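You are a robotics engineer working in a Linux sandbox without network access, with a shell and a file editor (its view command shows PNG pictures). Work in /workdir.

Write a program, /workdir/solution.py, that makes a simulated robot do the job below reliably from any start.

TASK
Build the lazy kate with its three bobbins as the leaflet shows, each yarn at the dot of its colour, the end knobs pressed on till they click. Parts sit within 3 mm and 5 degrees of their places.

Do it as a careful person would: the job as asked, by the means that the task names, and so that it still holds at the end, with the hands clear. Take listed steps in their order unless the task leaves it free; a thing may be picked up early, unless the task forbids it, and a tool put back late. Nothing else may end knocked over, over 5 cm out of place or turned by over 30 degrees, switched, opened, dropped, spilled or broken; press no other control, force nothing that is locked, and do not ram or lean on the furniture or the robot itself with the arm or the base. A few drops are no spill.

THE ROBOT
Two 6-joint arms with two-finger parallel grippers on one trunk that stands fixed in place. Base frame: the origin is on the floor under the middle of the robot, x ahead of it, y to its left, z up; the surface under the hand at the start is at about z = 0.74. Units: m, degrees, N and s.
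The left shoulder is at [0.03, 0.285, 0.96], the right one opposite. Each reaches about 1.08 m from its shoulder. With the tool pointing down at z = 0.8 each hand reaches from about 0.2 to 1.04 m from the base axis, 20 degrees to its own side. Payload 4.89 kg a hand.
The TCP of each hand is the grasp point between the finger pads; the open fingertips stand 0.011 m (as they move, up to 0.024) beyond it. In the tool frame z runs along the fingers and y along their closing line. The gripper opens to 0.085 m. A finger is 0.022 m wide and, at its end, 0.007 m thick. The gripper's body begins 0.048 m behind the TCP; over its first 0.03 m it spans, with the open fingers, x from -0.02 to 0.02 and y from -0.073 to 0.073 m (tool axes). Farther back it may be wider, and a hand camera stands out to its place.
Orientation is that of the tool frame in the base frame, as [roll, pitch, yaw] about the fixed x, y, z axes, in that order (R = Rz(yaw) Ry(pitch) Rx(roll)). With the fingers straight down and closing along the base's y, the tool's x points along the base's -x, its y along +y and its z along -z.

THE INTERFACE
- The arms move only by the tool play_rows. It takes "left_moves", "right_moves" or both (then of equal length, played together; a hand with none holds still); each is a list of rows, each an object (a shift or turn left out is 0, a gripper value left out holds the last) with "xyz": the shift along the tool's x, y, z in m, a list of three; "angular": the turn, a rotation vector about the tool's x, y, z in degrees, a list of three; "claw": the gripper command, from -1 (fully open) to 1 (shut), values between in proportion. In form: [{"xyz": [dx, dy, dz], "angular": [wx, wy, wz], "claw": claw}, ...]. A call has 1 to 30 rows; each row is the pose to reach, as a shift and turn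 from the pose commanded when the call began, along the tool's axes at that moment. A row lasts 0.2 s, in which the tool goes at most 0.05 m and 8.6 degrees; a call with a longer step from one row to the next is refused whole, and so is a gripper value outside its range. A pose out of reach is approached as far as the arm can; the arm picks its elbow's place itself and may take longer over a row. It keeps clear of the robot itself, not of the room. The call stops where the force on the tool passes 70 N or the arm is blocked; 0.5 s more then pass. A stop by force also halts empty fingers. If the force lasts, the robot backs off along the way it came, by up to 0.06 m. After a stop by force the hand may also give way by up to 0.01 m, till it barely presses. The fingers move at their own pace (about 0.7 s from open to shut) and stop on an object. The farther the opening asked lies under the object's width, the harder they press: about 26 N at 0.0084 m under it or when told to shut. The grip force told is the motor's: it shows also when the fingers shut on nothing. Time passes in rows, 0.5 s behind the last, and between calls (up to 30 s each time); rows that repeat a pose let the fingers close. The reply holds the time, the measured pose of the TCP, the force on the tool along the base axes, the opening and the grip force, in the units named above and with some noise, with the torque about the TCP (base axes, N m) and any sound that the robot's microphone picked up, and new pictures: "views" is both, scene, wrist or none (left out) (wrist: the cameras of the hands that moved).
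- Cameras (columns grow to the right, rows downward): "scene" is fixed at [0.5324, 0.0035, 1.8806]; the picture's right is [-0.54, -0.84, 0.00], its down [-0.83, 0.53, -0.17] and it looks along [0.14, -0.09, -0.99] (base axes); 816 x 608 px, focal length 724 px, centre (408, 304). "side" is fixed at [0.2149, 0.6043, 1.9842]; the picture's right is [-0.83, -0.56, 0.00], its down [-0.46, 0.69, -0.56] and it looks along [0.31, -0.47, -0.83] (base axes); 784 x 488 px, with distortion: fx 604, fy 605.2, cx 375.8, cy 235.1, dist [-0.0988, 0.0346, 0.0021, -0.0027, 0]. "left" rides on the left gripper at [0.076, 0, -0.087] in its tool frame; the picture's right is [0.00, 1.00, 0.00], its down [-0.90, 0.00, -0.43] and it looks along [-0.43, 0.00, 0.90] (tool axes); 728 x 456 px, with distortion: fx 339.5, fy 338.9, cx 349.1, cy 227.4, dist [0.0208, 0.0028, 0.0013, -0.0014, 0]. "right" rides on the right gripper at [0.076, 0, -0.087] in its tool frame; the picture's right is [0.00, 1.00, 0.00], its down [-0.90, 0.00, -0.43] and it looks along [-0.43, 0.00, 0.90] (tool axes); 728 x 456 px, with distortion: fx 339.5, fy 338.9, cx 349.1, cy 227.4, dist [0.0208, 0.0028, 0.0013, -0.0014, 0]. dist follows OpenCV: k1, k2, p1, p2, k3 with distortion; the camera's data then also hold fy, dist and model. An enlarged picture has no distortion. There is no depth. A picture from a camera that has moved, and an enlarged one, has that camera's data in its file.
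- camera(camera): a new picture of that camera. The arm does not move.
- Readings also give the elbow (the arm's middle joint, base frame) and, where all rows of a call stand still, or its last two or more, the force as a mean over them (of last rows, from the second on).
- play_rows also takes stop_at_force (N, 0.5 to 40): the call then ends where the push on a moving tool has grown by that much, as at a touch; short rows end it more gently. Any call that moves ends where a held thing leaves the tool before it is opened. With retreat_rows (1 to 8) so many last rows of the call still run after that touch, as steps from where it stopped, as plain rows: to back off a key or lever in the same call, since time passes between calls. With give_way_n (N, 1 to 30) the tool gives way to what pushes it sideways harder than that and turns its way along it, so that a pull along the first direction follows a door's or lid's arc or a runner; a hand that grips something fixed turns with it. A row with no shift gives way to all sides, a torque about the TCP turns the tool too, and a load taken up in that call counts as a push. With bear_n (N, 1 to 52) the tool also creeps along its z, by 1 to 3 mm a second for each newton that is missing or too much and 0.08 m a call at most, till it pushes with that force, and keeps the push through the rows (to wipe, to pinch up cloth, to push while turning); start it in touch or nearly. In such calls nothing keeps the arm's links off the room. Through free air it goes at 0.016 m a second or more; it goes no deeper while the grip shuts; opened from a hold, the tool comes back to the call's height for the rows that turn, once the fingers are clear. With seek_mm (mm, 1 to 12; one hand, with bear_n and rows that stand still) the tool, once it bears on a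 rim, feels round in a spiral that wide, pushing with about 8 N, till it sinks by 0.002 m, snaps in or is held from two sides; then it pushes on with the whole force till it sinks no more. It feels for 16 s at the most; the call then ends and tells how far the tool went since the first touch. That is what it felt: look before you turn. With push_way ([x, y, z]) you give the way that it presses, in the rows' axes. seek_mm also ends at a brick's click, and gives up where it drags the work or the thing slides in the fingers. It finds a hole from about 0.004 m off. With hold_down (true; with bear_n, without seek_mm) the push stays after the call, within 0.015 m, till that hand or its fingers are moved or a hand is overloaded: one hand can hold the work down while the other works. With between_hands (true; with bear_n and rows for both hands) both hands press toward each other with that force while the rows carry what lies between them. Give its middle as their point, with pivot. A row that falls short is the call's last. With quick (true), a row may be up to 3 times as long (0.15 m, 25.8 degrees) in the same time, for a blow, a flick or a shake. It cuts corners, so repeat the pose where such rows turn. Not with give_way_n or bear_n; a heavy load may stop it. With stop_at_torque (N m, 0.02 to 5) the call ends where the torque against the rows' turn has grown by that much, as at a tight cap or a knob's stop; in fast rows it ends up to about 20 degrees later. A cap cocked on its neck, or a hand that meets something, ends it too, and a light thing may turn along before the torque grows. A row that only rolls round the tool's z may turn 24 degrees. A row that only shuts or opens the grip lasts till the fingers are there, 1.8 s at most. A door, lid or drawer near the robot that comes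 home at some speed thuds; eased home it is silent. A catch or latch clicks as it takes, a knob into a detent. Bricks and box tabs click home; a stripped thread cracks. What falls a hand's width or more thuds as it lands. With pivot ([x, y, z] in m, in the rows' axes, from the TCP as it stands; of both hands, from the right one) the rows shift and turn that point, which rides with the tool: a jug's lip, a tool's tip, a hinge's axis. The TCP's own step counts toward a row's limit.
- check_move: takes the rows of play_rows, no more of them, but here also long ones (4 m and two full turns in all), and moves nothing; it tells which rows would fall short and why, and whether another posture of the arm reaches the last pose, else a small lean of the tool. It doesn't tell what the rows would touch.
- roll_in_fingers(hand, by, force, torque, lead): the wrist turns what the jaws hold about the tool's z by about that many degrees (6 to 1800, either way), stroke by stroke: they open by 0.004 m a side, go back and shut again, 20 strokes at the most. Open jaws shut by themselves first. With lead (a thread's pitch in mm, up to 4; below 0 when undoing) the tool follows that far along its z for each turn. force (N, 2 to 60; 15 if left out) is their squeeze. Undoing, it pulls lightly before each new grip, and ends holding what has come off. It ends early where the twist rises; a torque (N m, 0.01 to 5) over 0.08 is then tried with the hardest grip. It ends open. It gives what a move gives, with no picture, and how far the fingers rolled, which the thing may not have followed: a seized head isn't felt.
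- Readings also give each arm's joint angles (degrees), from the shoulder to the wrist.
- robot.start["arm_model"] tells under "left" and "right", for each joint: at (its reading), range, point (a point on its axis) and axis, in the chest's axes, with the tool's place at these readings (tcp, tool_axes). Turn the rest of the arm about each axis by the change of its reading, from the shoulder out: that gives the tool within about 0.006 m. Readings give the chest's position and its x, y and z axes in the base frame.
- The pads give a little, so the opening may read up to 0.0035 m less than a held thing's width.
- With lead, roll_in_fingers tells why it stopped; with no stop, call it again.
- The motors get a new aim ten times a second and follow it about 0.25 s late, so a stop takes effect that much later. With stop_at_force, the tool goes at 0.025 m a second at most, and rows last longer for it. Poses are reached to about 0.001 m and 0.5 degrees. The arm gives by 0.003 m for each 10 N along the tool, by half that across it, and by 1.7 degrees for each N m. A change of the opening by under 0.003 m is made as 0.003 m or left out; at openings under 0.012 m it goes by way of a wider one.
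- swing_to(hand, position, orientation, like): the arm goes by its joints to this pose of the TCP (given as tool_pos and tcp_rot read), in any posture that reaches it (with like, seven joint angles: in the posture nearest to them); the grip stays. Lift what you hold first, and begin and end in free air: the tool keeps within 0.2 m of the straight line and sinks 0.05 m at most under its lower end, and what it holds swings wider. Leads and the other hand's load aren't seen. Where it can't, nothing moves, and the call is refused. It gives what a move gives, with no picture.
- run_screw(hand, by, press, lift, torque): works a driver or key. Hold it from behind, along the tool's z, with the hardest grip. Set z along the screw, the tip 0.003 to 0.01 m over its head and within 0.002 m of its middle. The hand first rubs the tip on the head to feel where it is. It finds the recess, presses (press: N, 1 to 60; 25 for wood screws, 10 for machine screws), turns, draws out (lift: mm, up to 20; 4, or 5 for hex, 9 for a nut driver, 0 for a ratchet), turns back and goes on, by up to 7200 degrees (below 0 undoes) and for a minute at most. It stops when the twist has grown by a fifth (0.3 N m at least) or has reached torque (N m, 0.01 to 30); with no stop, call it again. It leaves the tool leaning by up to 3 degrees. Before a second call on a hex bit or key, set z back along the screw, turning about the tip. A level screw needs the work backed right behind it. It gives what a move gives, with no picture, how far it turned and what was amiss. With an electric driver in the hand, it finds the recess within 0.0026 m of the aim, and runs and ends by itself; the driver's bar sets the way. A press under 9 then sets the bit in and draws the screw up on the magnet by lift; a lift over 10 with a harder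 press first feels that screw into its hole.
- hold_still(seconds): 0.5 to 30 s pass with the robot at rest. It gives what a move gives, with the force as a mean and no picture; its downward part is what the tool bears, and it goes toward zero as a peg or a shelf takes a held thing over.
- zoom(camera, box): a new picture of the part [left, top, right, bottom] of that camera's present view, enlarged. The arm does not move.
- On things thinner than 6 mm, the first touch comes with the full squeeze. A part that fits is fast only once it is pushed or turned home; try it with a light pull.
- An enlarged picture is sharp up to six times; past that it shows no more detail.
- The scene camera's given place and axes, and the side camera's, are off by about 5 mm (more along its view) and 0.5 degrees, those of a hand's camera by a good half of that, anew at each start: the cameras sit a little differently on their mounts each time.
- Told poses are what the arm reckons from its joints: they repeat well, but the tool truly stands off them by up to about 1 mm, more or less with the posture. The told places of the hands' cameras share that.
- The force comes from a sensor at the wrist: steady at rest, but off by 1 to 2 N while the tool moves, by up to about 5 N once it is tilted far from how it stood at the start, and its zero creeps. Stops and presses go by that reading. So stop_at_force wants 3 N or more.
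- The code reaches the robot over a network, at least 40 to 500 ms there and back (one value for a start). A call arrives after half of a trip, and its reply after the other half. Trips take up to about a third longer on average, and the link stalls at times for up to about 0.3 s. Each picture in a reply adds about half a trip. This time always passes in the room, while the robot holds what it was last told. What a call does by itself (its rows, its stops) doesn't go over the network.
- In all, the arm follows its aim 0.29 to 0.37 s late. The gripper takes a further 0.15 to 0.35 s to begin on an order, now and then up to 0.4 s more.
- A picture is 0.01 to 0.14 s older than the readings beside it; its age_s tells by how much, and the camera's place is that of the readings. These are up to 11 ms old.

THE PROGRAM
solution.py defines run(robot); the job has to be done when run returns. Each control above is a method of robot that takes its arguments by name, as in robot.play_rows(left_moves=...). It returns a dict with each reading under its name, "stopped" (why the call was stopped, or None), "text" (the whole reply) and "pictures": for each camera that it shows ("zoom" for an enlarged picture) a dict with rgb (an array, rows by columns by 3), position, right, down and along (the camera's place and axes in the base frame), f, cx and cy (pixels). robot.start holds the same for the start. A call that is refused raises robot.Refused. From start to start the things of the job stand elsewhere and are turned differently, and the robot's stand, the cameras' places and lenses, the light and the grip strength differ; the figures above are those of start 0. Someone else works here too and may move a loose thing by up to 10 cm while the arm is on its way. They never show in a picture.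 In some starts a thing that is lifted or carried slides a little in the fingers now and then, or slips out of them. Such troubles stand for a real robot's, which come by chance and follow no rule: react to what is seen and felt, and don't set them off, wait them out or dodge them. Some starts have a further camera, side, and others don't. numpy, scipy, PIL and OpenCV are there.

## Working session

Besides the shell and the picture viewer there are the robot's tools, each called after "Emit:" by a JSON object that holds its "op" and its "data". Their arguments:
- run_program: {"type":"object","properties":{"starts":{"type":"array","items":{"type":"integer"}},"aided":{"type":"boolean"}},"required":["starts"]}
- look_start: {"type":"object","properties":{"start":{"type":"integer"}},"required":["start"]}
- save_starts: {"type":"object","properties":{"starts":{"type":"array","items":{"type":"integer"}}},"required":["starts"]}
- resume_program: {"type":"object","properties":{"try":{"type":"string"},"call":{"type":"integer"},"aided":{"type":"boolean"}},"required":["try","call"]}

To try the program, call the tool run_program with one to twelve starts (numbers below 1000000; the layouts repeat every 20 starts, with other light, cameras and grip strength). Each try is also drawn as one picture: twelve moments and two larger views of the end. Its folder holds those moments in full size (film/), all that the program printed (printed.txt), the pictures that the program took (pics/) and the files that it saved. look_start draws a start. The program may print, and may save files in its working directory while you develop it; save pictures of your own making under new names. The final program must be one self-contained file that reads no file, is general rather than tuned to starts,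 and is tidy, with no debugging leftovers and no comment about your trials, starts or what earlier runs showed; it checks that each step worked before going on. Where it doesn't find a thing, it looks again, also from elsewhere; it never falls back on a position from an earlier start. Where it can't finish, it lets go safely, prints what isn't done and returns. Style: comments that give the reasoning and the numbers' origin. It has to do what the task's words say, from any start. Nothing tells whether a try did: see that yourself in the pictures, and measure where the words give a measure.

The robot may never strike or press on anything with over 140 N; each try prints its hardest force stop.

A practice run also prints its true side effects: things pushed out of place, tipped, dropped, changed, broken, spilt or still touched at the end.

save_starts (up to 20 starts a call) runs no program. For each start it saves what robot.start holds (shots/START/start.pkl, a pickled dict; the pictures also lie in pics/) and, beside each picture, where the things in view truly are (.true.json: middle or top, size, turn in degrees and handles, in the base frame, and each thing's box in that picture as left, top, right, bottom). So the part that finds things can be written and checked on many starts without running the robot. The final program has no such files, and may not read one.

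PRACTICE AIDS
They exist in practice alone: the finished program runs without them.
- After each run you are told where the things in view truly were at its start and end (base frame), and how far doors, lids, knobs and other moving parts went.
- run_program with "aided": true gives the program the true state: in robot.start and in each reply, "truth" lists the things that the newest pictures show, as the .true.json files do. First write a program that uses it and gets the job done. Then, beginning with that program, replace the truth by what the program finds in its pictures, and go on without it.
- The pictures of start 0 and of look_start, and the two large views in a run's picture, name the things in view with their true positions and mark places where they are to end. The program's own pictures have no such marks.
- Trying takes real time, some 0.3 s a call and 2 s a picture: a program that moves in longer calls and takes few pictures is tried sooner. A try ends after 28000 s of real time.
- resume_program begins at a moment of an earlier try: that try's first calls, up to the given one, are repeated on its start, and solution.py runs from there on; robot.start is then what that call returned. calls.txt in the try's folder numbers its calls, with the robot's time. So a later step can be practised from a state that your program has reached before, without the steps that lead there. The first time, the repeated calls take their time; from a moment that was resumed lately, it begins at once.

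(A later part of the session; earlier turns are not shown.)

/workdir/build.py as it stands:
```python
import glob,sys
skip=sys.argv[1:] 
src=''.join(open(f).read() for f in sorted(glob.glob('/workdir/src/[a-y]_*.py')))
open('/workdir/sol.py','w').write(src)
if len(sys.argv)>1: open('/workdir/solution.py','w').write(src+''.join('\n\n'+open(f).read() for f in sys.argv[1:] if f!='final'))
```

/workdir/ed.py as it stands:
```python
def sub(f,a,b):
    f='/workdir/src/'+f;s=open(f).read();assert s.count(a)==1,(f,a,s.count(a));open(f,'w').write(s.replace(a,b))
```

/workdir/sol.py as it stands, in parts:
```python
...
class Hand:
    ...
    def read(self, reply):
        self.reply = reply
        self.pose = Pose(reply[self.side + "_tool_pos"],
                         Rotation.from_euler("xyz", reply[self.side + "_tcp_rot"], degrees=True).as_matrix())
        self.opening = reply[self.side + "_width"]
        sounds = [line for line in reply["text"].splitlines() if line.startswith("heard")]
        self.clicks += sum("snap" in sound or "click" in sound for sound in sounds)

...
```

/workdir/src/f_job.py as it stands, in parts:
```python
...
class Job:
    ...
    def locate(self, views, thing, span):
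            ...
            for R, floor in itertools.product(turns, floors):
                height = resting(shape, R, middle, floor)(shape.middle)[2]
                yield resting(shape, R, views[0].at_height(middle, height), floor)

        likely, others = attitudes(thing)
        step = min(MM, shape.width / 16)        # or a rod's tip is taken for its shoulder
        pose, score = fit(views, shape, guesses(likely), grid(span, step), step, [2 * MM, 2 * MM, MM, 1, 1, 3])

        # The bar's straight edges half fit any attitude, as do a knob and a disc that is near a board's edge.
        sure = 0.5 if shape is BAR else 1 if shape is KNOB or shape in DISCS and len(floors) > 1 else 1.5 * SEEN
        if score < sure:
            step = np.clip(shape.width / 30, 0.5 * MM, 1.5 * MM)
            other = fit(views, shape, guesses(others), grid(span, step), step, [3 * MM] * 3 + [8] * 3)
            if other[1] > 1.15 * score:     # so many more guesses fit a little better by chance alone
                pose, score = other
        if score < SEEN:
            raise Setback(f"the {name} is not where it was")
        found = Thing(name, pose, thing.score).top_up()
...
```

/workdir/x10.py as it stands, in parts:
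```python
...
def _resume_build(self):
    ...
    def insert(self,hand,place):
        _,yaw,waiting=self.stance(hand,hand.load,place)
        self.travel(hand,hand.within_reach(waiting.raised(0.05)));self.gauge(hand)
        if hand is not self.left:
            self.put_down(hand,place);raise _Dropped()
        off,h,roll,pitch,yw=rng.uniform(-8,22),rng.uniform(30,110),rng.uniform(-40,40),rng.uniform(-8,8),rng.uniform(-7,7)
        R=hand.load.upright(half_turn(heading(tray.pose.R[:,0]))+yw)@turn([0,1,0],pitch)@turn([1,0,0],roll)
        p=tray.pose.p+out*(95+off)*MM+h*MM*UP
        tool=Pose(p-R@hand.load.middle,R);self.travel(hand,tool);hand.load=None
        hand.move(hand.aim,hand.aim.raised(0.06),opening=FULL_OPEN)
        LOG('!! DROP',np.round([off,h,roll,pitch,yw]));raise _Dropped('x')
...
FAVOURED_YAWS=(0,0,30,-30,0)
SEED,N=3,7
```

View /workdir/m.png

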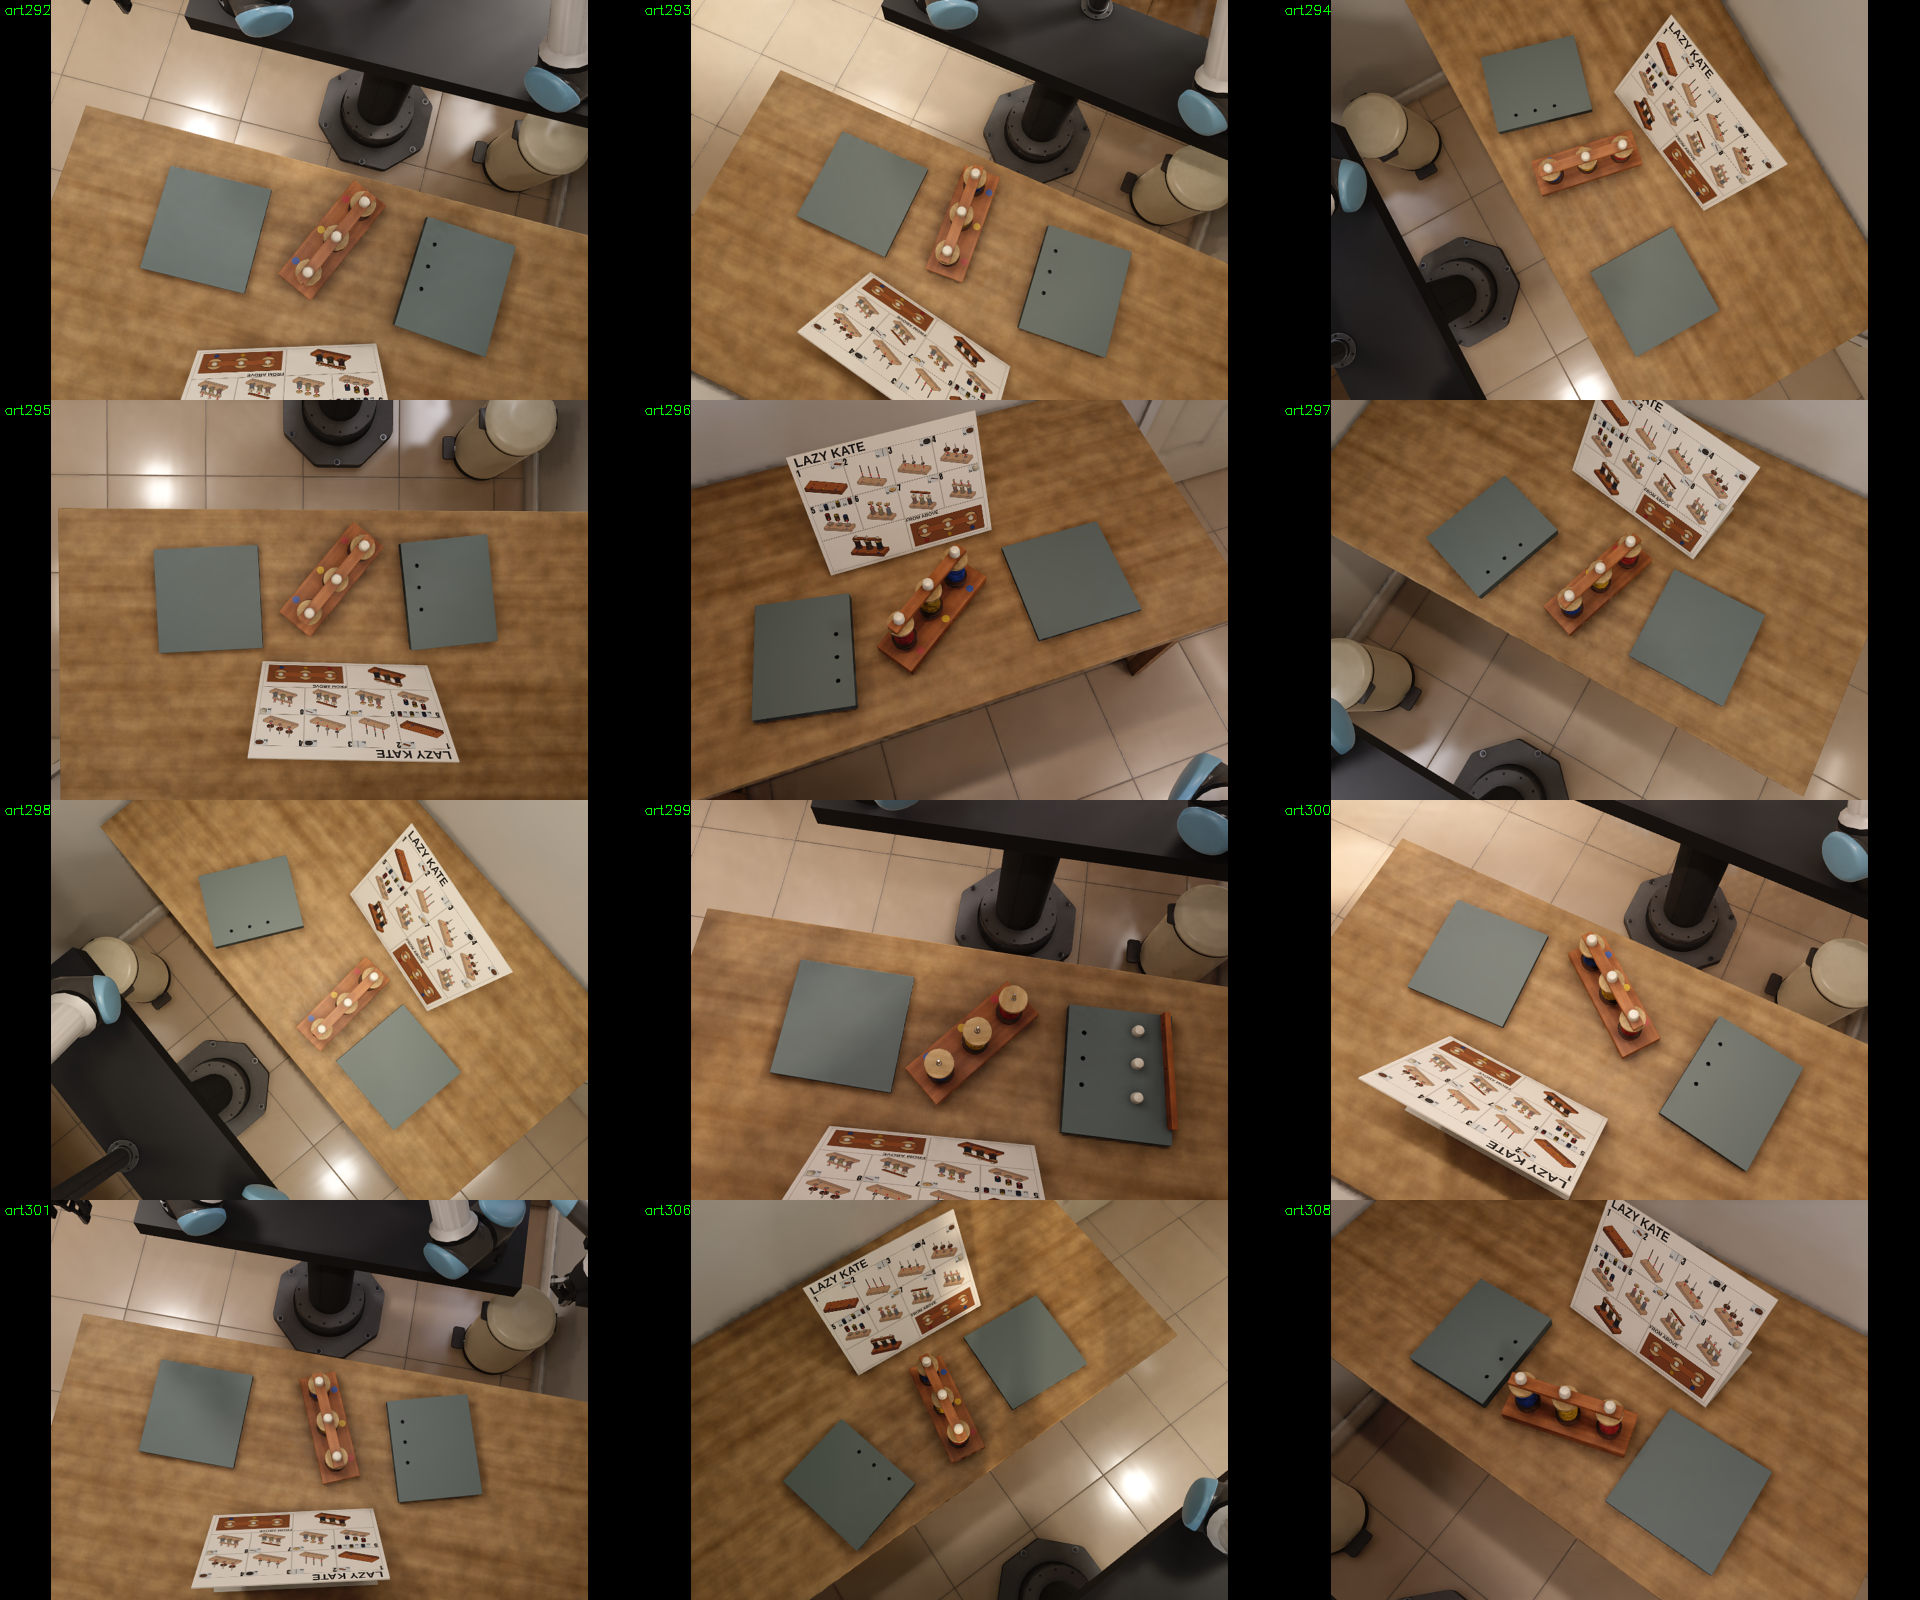

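```bash
cd /workdir && ls runs | tail -5 && grep -n "DROP\|!!\|locate " runs/045_start299/log.txt | tail -40 && cat sl.sh sb.sh
```

```text
042_start308
043_start299
044_start299
045_start299
046_start299
264:    LOG('!! DROP',np.round([off,h,roll,pitch,yw]));raise _Dropped('x')
278:    fit locate 0.64 [0.6609 0.3201 0.7791] d [18.3 -3.1 -1.6] lean [-0.1 -0.1] n68 2.4s
279:    locate bar [0.6609 0.3201 0.7731] axis [-0. -0.  1.]
283:    fit locate 0.54 [0.661  0.3199 0.779 ] d [ 2.7  5.9 -1.7] lean [ 0.  -0.2] n68 1.3s
284:    locate bar [0.661  0.3199 0.773 ] axis [ 0. -0.  1.]
296:!! DROP [20. 68. 16. -6. -6.]
297:!! add Traceback (most recent call last):
305:    LOG('!! DROP',np.round([off,h,roll,pitch,yw]));raise _Dropped('x')
319:    fit locate 0.62 [0.6651 0.3693 0.7514] d [ 2.8  8.7 -1.3] lean [ 0.1 -0.1] n34 1.3s
320:    locate bar [0.6651 0.3693 0.7454] axis [ 0. -0.  1.]
324:    fit locate 0.56 [0.6657 0.3693 0.751 ] d [ 3.2  6.2 -1.7] lean [ 0.4 -0.2] n34 0.5s
325:    locate bar [0.6657 0.3693 0.745 ] axis [ 0. -0.  1.]
337:!! DROP [ -2. 101.  14.   6.   2.]
338:!! add Traceback (most recent call last):
346:    LOG('!! DROP',np.round([off,h,roll,pitch,yw]));raise _Dropped('x')
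360:    fit locate 0.26 [0.6672 0.2704 0.7806] d [ 2.8 -8.7 -0.1] lean [ 12.5 -55.9] n34 1.3s
361:    fit locate 0.43 [0.6673 0.2787 0.7767] d [ 2.8 -0.5 -3.9] lean [ 11.6 -47. ] n210 8.4s
362:    locate tipped bar [0.666  0.2836 0.7799] axis [ 0.13 -0.52  0.85]
363:!! pick Traceback (most recent call last):
384:!! add Traceback (most recent call last):
421:    fit locate 0.35 [0.6683 0.2701 0.7806] d [ -0.2 -10.1  -0.1] lean [ 13.7 -55.6] n34 1.2s
422:    fit locate 0.45 [0.6672 0.2787 0.7759] d [-1.3 -1.6 -4.8] lean [ 11.7 -47.1] n210 7.7s
423:    locate tipped bar [0.6659 0.2836 0.7791] axis [ 0.13 -0.52  0.85]
424:!! pick Traceback (most recent call last):
445:!! add Traceback (most recent call last):
486:    fit locate 0.26 [0.6534 0.2671 0.7804] d [-12.7 -12.3  -0.3] lean [ 12.7 -55.9] n34 1.0s
487:    fit locate 0.45 [0.6671 0.2785 0.7765] d [ 1.  -0.8 -4.2] lean [ 11.7 -47.1] n210 7.0s
488:    locate tipped bar [0.6659 0.2835 0.7797] axis [ 0.13 -0.52  0.85]
489:!! pick Traceback (most recent call last):
510:!! add Traceback (most recent call last):
565:    fit locate 0.34 [0.6677 0.2699 0.7811] d [ 2.9 -9.5  0.4] lean [ 13.7 -55.6] n34 0.8s
566:    fit locate 0.43 [0.667  0.2784 0.7768] d [ 2.2 -0.9 -3.8] lean [ 11.7 -47.3] n210 5.8s
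567:    locate tipped bar [0.6658 0.2834 0.78  ] axis [ 0.13 -0.51  0.85]
568:!! pick Traceback (most recent call last):
589:!! add Traceback (most recent call last):
626:    fit locate 0.34 [0.6681 0.27   0.7809] d [ 3.6 -9.1  0.2] lean [ 13.7 -55.6] n34 1.1s
627:    fit locate 0.45 [0.6673 0.2788 0.7763] d [ 2.9 -0.3 -4.3] lean [ 11.6 -46.7] n210 7.5s
628:    locate tipped bar [0.6661 0.2837 0.7796] axis [ 0.13 -0.53  0.84]
629:!! pick Traceback (most recent call last):
650:!! add Traceback (most recent call last):
#!/bin/bash
# short log
sed -n '/prepare (/,$p' runs/$1/log.txt | grep "==\|!!\|locate\b\|locate_lying_rod rod\|streak\|lower depth\|pick \[\|Trace\|Error" | grep -v "fit locate" | cut -c1-150
sed -n '/== add/,$p' runs/$1/log.txt | grep "fit locate\|  locate \|DROP \[\|^!! pick\|^!! draw\|== put\|== draw\|  gauge \[\|Error\| grip .*opening': 0" | cut -c1-125 | sed 's/ e \[.*F / F /'
```

```bash
cd /workdir && python - <<'E'
from ed import sub
sub('f_job.py',"        # The bar's straight edges half fit any attitude, as do a knob and a disc that is near a board's edge.\n",
"        # A wrong attitude still fits part of the bar's edges, and most of a knob's or of a disc's near a board's edge.\n")
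s=open('x10.py').read()
s=s.replace("rng.uniform(-8,22),rng.uniform(30,110),rng.uniform(-40,40),rng.uniform(-8,8),rng.uniform(-7,7)","rng.uniform(-10,0),rng.uniform(45,70),rng.uniform(-25,25),rng.uniform(-3,3),rng.uniform(-4,4)").replace("SEED,N=3,7","SEED,N=5,4")
open('x11.py','w').write(s)
E
awk 'length>120{print FILENAME": "FNR}' src/[a-y]_*.py; python build.py src/z_log.py x11.py
```

```text
(no output)
```

Emit:
{"op": "resume_program", "data": {"try": "042_start299", "call": 296}}

```text
start 299: the program ran to its end; ended at 912 s after 140 calls; force stops 0; side effects: none; picture: runs/047_start299/film.png
truly, at the start (base frame, m): lazy kate base middle [0.657, -0.083, 0.756], turned -39.0 degrees; steel rod middle [0.601, 0.147, 0.822], turned -88.0 degrees; brake washer middle [0.614, 0.199, 0.772], turned -88.0 degrees; grooved whorl middle [0.573, -0.278, 0.759], turned -90.0 degrees; wound core middle [0.747, -0.365, 0.787], turned -90.0 degrees; bobbin flange middle [0.676, -0.285, 0.757], turned -163.0 degrees; steel rod middle [0.656, 0.149, 0.822], turned -88.0 degrees; brake washer middle [0.684, 0.202, 0.772], turned -88.0 degrees; grooved whorl middle [0.573, -0.365, 0.759], turned -90.0 degrees; wound core middle [0.781, -0.484, 0.787], turned 138.0 degrees; bobbin flange middle [0.66, -0.365, 0.757], turned -90.0 degrees; steel rod middle [0.711, 0.152, 0.822], turned -88.0 degrees; brake washer middle [0.754, 0.204, 0.772], turned -88.0 degrees; grooved whorl middle [0.523, -0.466, 0.757], turned 144.0 degrees; wound core middle [0.747, -0.278, 0.787], turned -90.0 degrees; bobbin flange middle [0.66, -0.452, 0.757], turned -90.0 degrees
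truly, at the end (base frame, m): lazy kate base middle [0.657, -0.083, 0.756], turned -39.0 degrees; steel rod middle [0.661, -0.078, 0.827], turned -87.0 degrees; grooved whorl middle [0.661, -0.078, 0.789], turned -90.0 degrees; wound core middle [0.587, -0.018, 0.831], turned -90.0 degrees; bobbin flange middle [0.587, -0.017, 0.871], turned 177.0 degrees; steel rod middle [0.734, -0.138, 0.827], turned -88.0 degrees; grooved whorl middle [0.587, -0.018, 0.789], turned -90.0 degrees; wound core middle [0.661, -0.077, 0.831], turned 138.0 degrees; bobbin flange middle [0.661, -0.077, 0.871], turned -75.0 degrees; steel rod middle [0.587, -0.018, 0.827], turned -88.0 degrees; grooved whorl middle [0.734, -0.138, 0.789], turned 115.0 degrees; wound core middle [0.734, -0.138, 0.831], turned -90.0 degrees; bobbin flange middle [0.734, -0.138, 0.871], turned -90.0 degrees; top rail middle [0.661, -0.077, 0.884], turned -39.0 degrees; end knob middle [0.582, 0.257, 0.779], turned -88.0 degrees; end knob middle [0.652, 0.259, 0.779], turned -88.0 degrees
Not done: knob at the red dot, knob at the yellow dot, knob at the blue dot, click at the red dot, click at the yellow dot, click at the blue dot
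```

```bash
cd /workdir; ./sb.sh 047_start299 | head -90
```

```text
bash: ./sb.sh: Permission denied
```

```bash
cd /workdir && bash sb.sh 047_start299 | head -90; grep -n '^!!' runs/047_start299/log.txt | cut -c1-120
```

```text
    fit locate 0.45 [0.6532 0.3163 0.7803] d [ 1.2 -0.1 -0.3] lean [  6.3 -56.9] n68 1.9s
    fit locate 0.44 [0.6532 0.3164 0.7801] d [ 1.2 -0.  -0.4] lean [  6.3 -56.9] n420 14.2s
    locate tipped bar [0.6525 0.3224 0.7802] axis [-0.  0.  1.]
    fit locate 0.44 [0.6532 0.3163 0.7804] d [ 0.1 -0.1 -0.2] lean [  6.3 -56.9] n68 1.0s
    fit locate 0.43 [0.6532 0.3163 0.7803] d [ 0.1 -0.1 -0.2] lean [  6.3 -56.9] n420 5.0s
    locate tipped bar [0.6525 0.3224 0.7803] axis [-0.  0.  1.]
   l 710.2 grip [0.6344 0.3205 0.8071] F [-0.6, 1.1, -1.1] w 0.0121 {'opening': 0} 
== put_down [1]
    fit locate 0.65 [0.6802 0.1486 0.7791] d [ 2.7  6.8 -1.4] lean [ 0.  -0.1] n34 0.9s
    locate bar [0.6802 0.1486 0.7731] axis [ 0. -0.  1.]
    fit locate 0.66 [0.6801 0.1488 0.7787] d [ 2.7  6.3 -1.9] lean [ 0.1 -0.2] n34 0.3s
    locate bar [0.6801 0.1488 0.7727] axis [-0.  0.  1.]
   l 736.3 grip [0.662  0.1488 0.7921] F [-1.2, 1.2, -0.4] w 0.0259 {'opening': 0} 
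    gauge [-18.3  -0.7  13.8] [-0.6 -0.2] yaw 179.7
!! DROP [-2. 65.  1. -1. -4.]
    fit locate 0.65 [0.6662 0.3186 0.7787] d [-4.1  8.6 -1.9] lean [ 0.  -0.1] n68 1.9s
    locate bar [0.6662 0.3186 0.7727] axis [ 0. -0.  1.]
    fit locate 0.66 [0.6662 0.3185 0.7787] d [ 2.8  6.1 -1.9] lean [ 0.  -0.2] n68 0.9s
    locate bar [0.6662 0.3185 0.7727] axis [ 0. -0.  1.]
   l 770.7 grip [0.6483 0.3186 0.7924] F [-0.8, 0.8, -0.7] w 0.0259 {'opening': 0} 
    gauge [-17.9  -0.3  14.3] [-0.8 -0.2] yaw 179.6
!! DROP [ -6.  55. -23.  -3.   4.]
    fit locate 0.63 [0.6651 0.3202 0.7793] d [-0.4  8.5 -1.3] lean [ 0.  -0.2] n68 2.1s
    locate bar [0.6651 0.3202 0.7733] axis [ 0. -0.  1.]
    fit locate 0.63 [0.6651 0.3201 0.7792] d [ 1.8  6.3 -1.3] lean [ 0.3 -0.3] n68 0.8s
    locate bar [0.6651 0.3201 0.7732] axis [ 0. -0.  1.]
   l 807.3 grip [0.6471 0.3175 0.7927] F [-0.9, 1.1, -1.0] w 0.0259 {'opening': 0} 
    gauge [-18.4  -0.4  14.4] [-0.6 -0.2] yaw 179.6
!! DROP [-3. 51. -3.  3.  3.]
    fit locate 0.65 [0.6662 0.3174 0.779 ] d [ 0.2  7.5 -1.6] lean [ 0.1 -0.1] n68 1.9s
    locate bar [0.6662 0.3174 0.773 ] axis [ 0. -0.  1.]
    fit locate 0.66 [0.6662 0.3174 0.7788] d [ 2.   6.6 -1.8] lean [ 0.1 -0.2] n68 0.8s
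    locate bar [0.6662 0.3174 0.7728] axis [ 0. -0.  1.]
   l 842.6 grip [0.6485 0.3152 0.7923] F [-1.2, 1.0, -0.6] w 0.0259 {'opening': 0} 
    gauge [-17.1  -0.3  13.7] [-1.2 -0.2] yaw 179.8
!! DROP [-2. 55. -0.  1. -4.]
    fit locate 0.64 [0.6659 0.3191 0.7793] d [11.4  5.9 -1.2] lean [-0.  -0.1] n68 1.8s
    locate bar [0.6659 0.3191 0.7733] axis [-0. -0.  1.]
    fit locate 0.65 [0.6658 0.3191 0.7791] d [ 2.8  6.  -1.4] lean [ 0.3 -0.2] n68 0.8s
    locate bar [0.6658 0.3191 0.7731] axis [ 0. -0.  1.]
   l 877.4 grip [0.6479 0.3193 0.7926] F [-0.5, 1.1, -0.9] w 0.0259 {'opening': 0} 
    gauge [-18.   -0.6  14.2] [-0.8 -0.2] yaw 179.6
90:!! DROP [-2. 65.  1. -1. -4.]
91:!! add Traceback (most recent call last):
131:!! DROP [ -6.  55. -23.  -3.   4.]
132:!! add Traceback (most recent call last):
172:!! DROP [-3. 51. -3.  3.  3.]
173:!! add Traceback (most recent call last):
213:!! DROP [-2. 55. -0.  1. -4.]
214:!! add Traceback (most recent call last):
```

```bash
cd /workdir && python build.py final && cp solution.py sol_048_final.py && rm -rf src_048 && cp -r src src_048 && python -c "import ast;ast.parse(open('solution.py').read())" && wc -l solution.py
```

```text
1844 solution.py
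```

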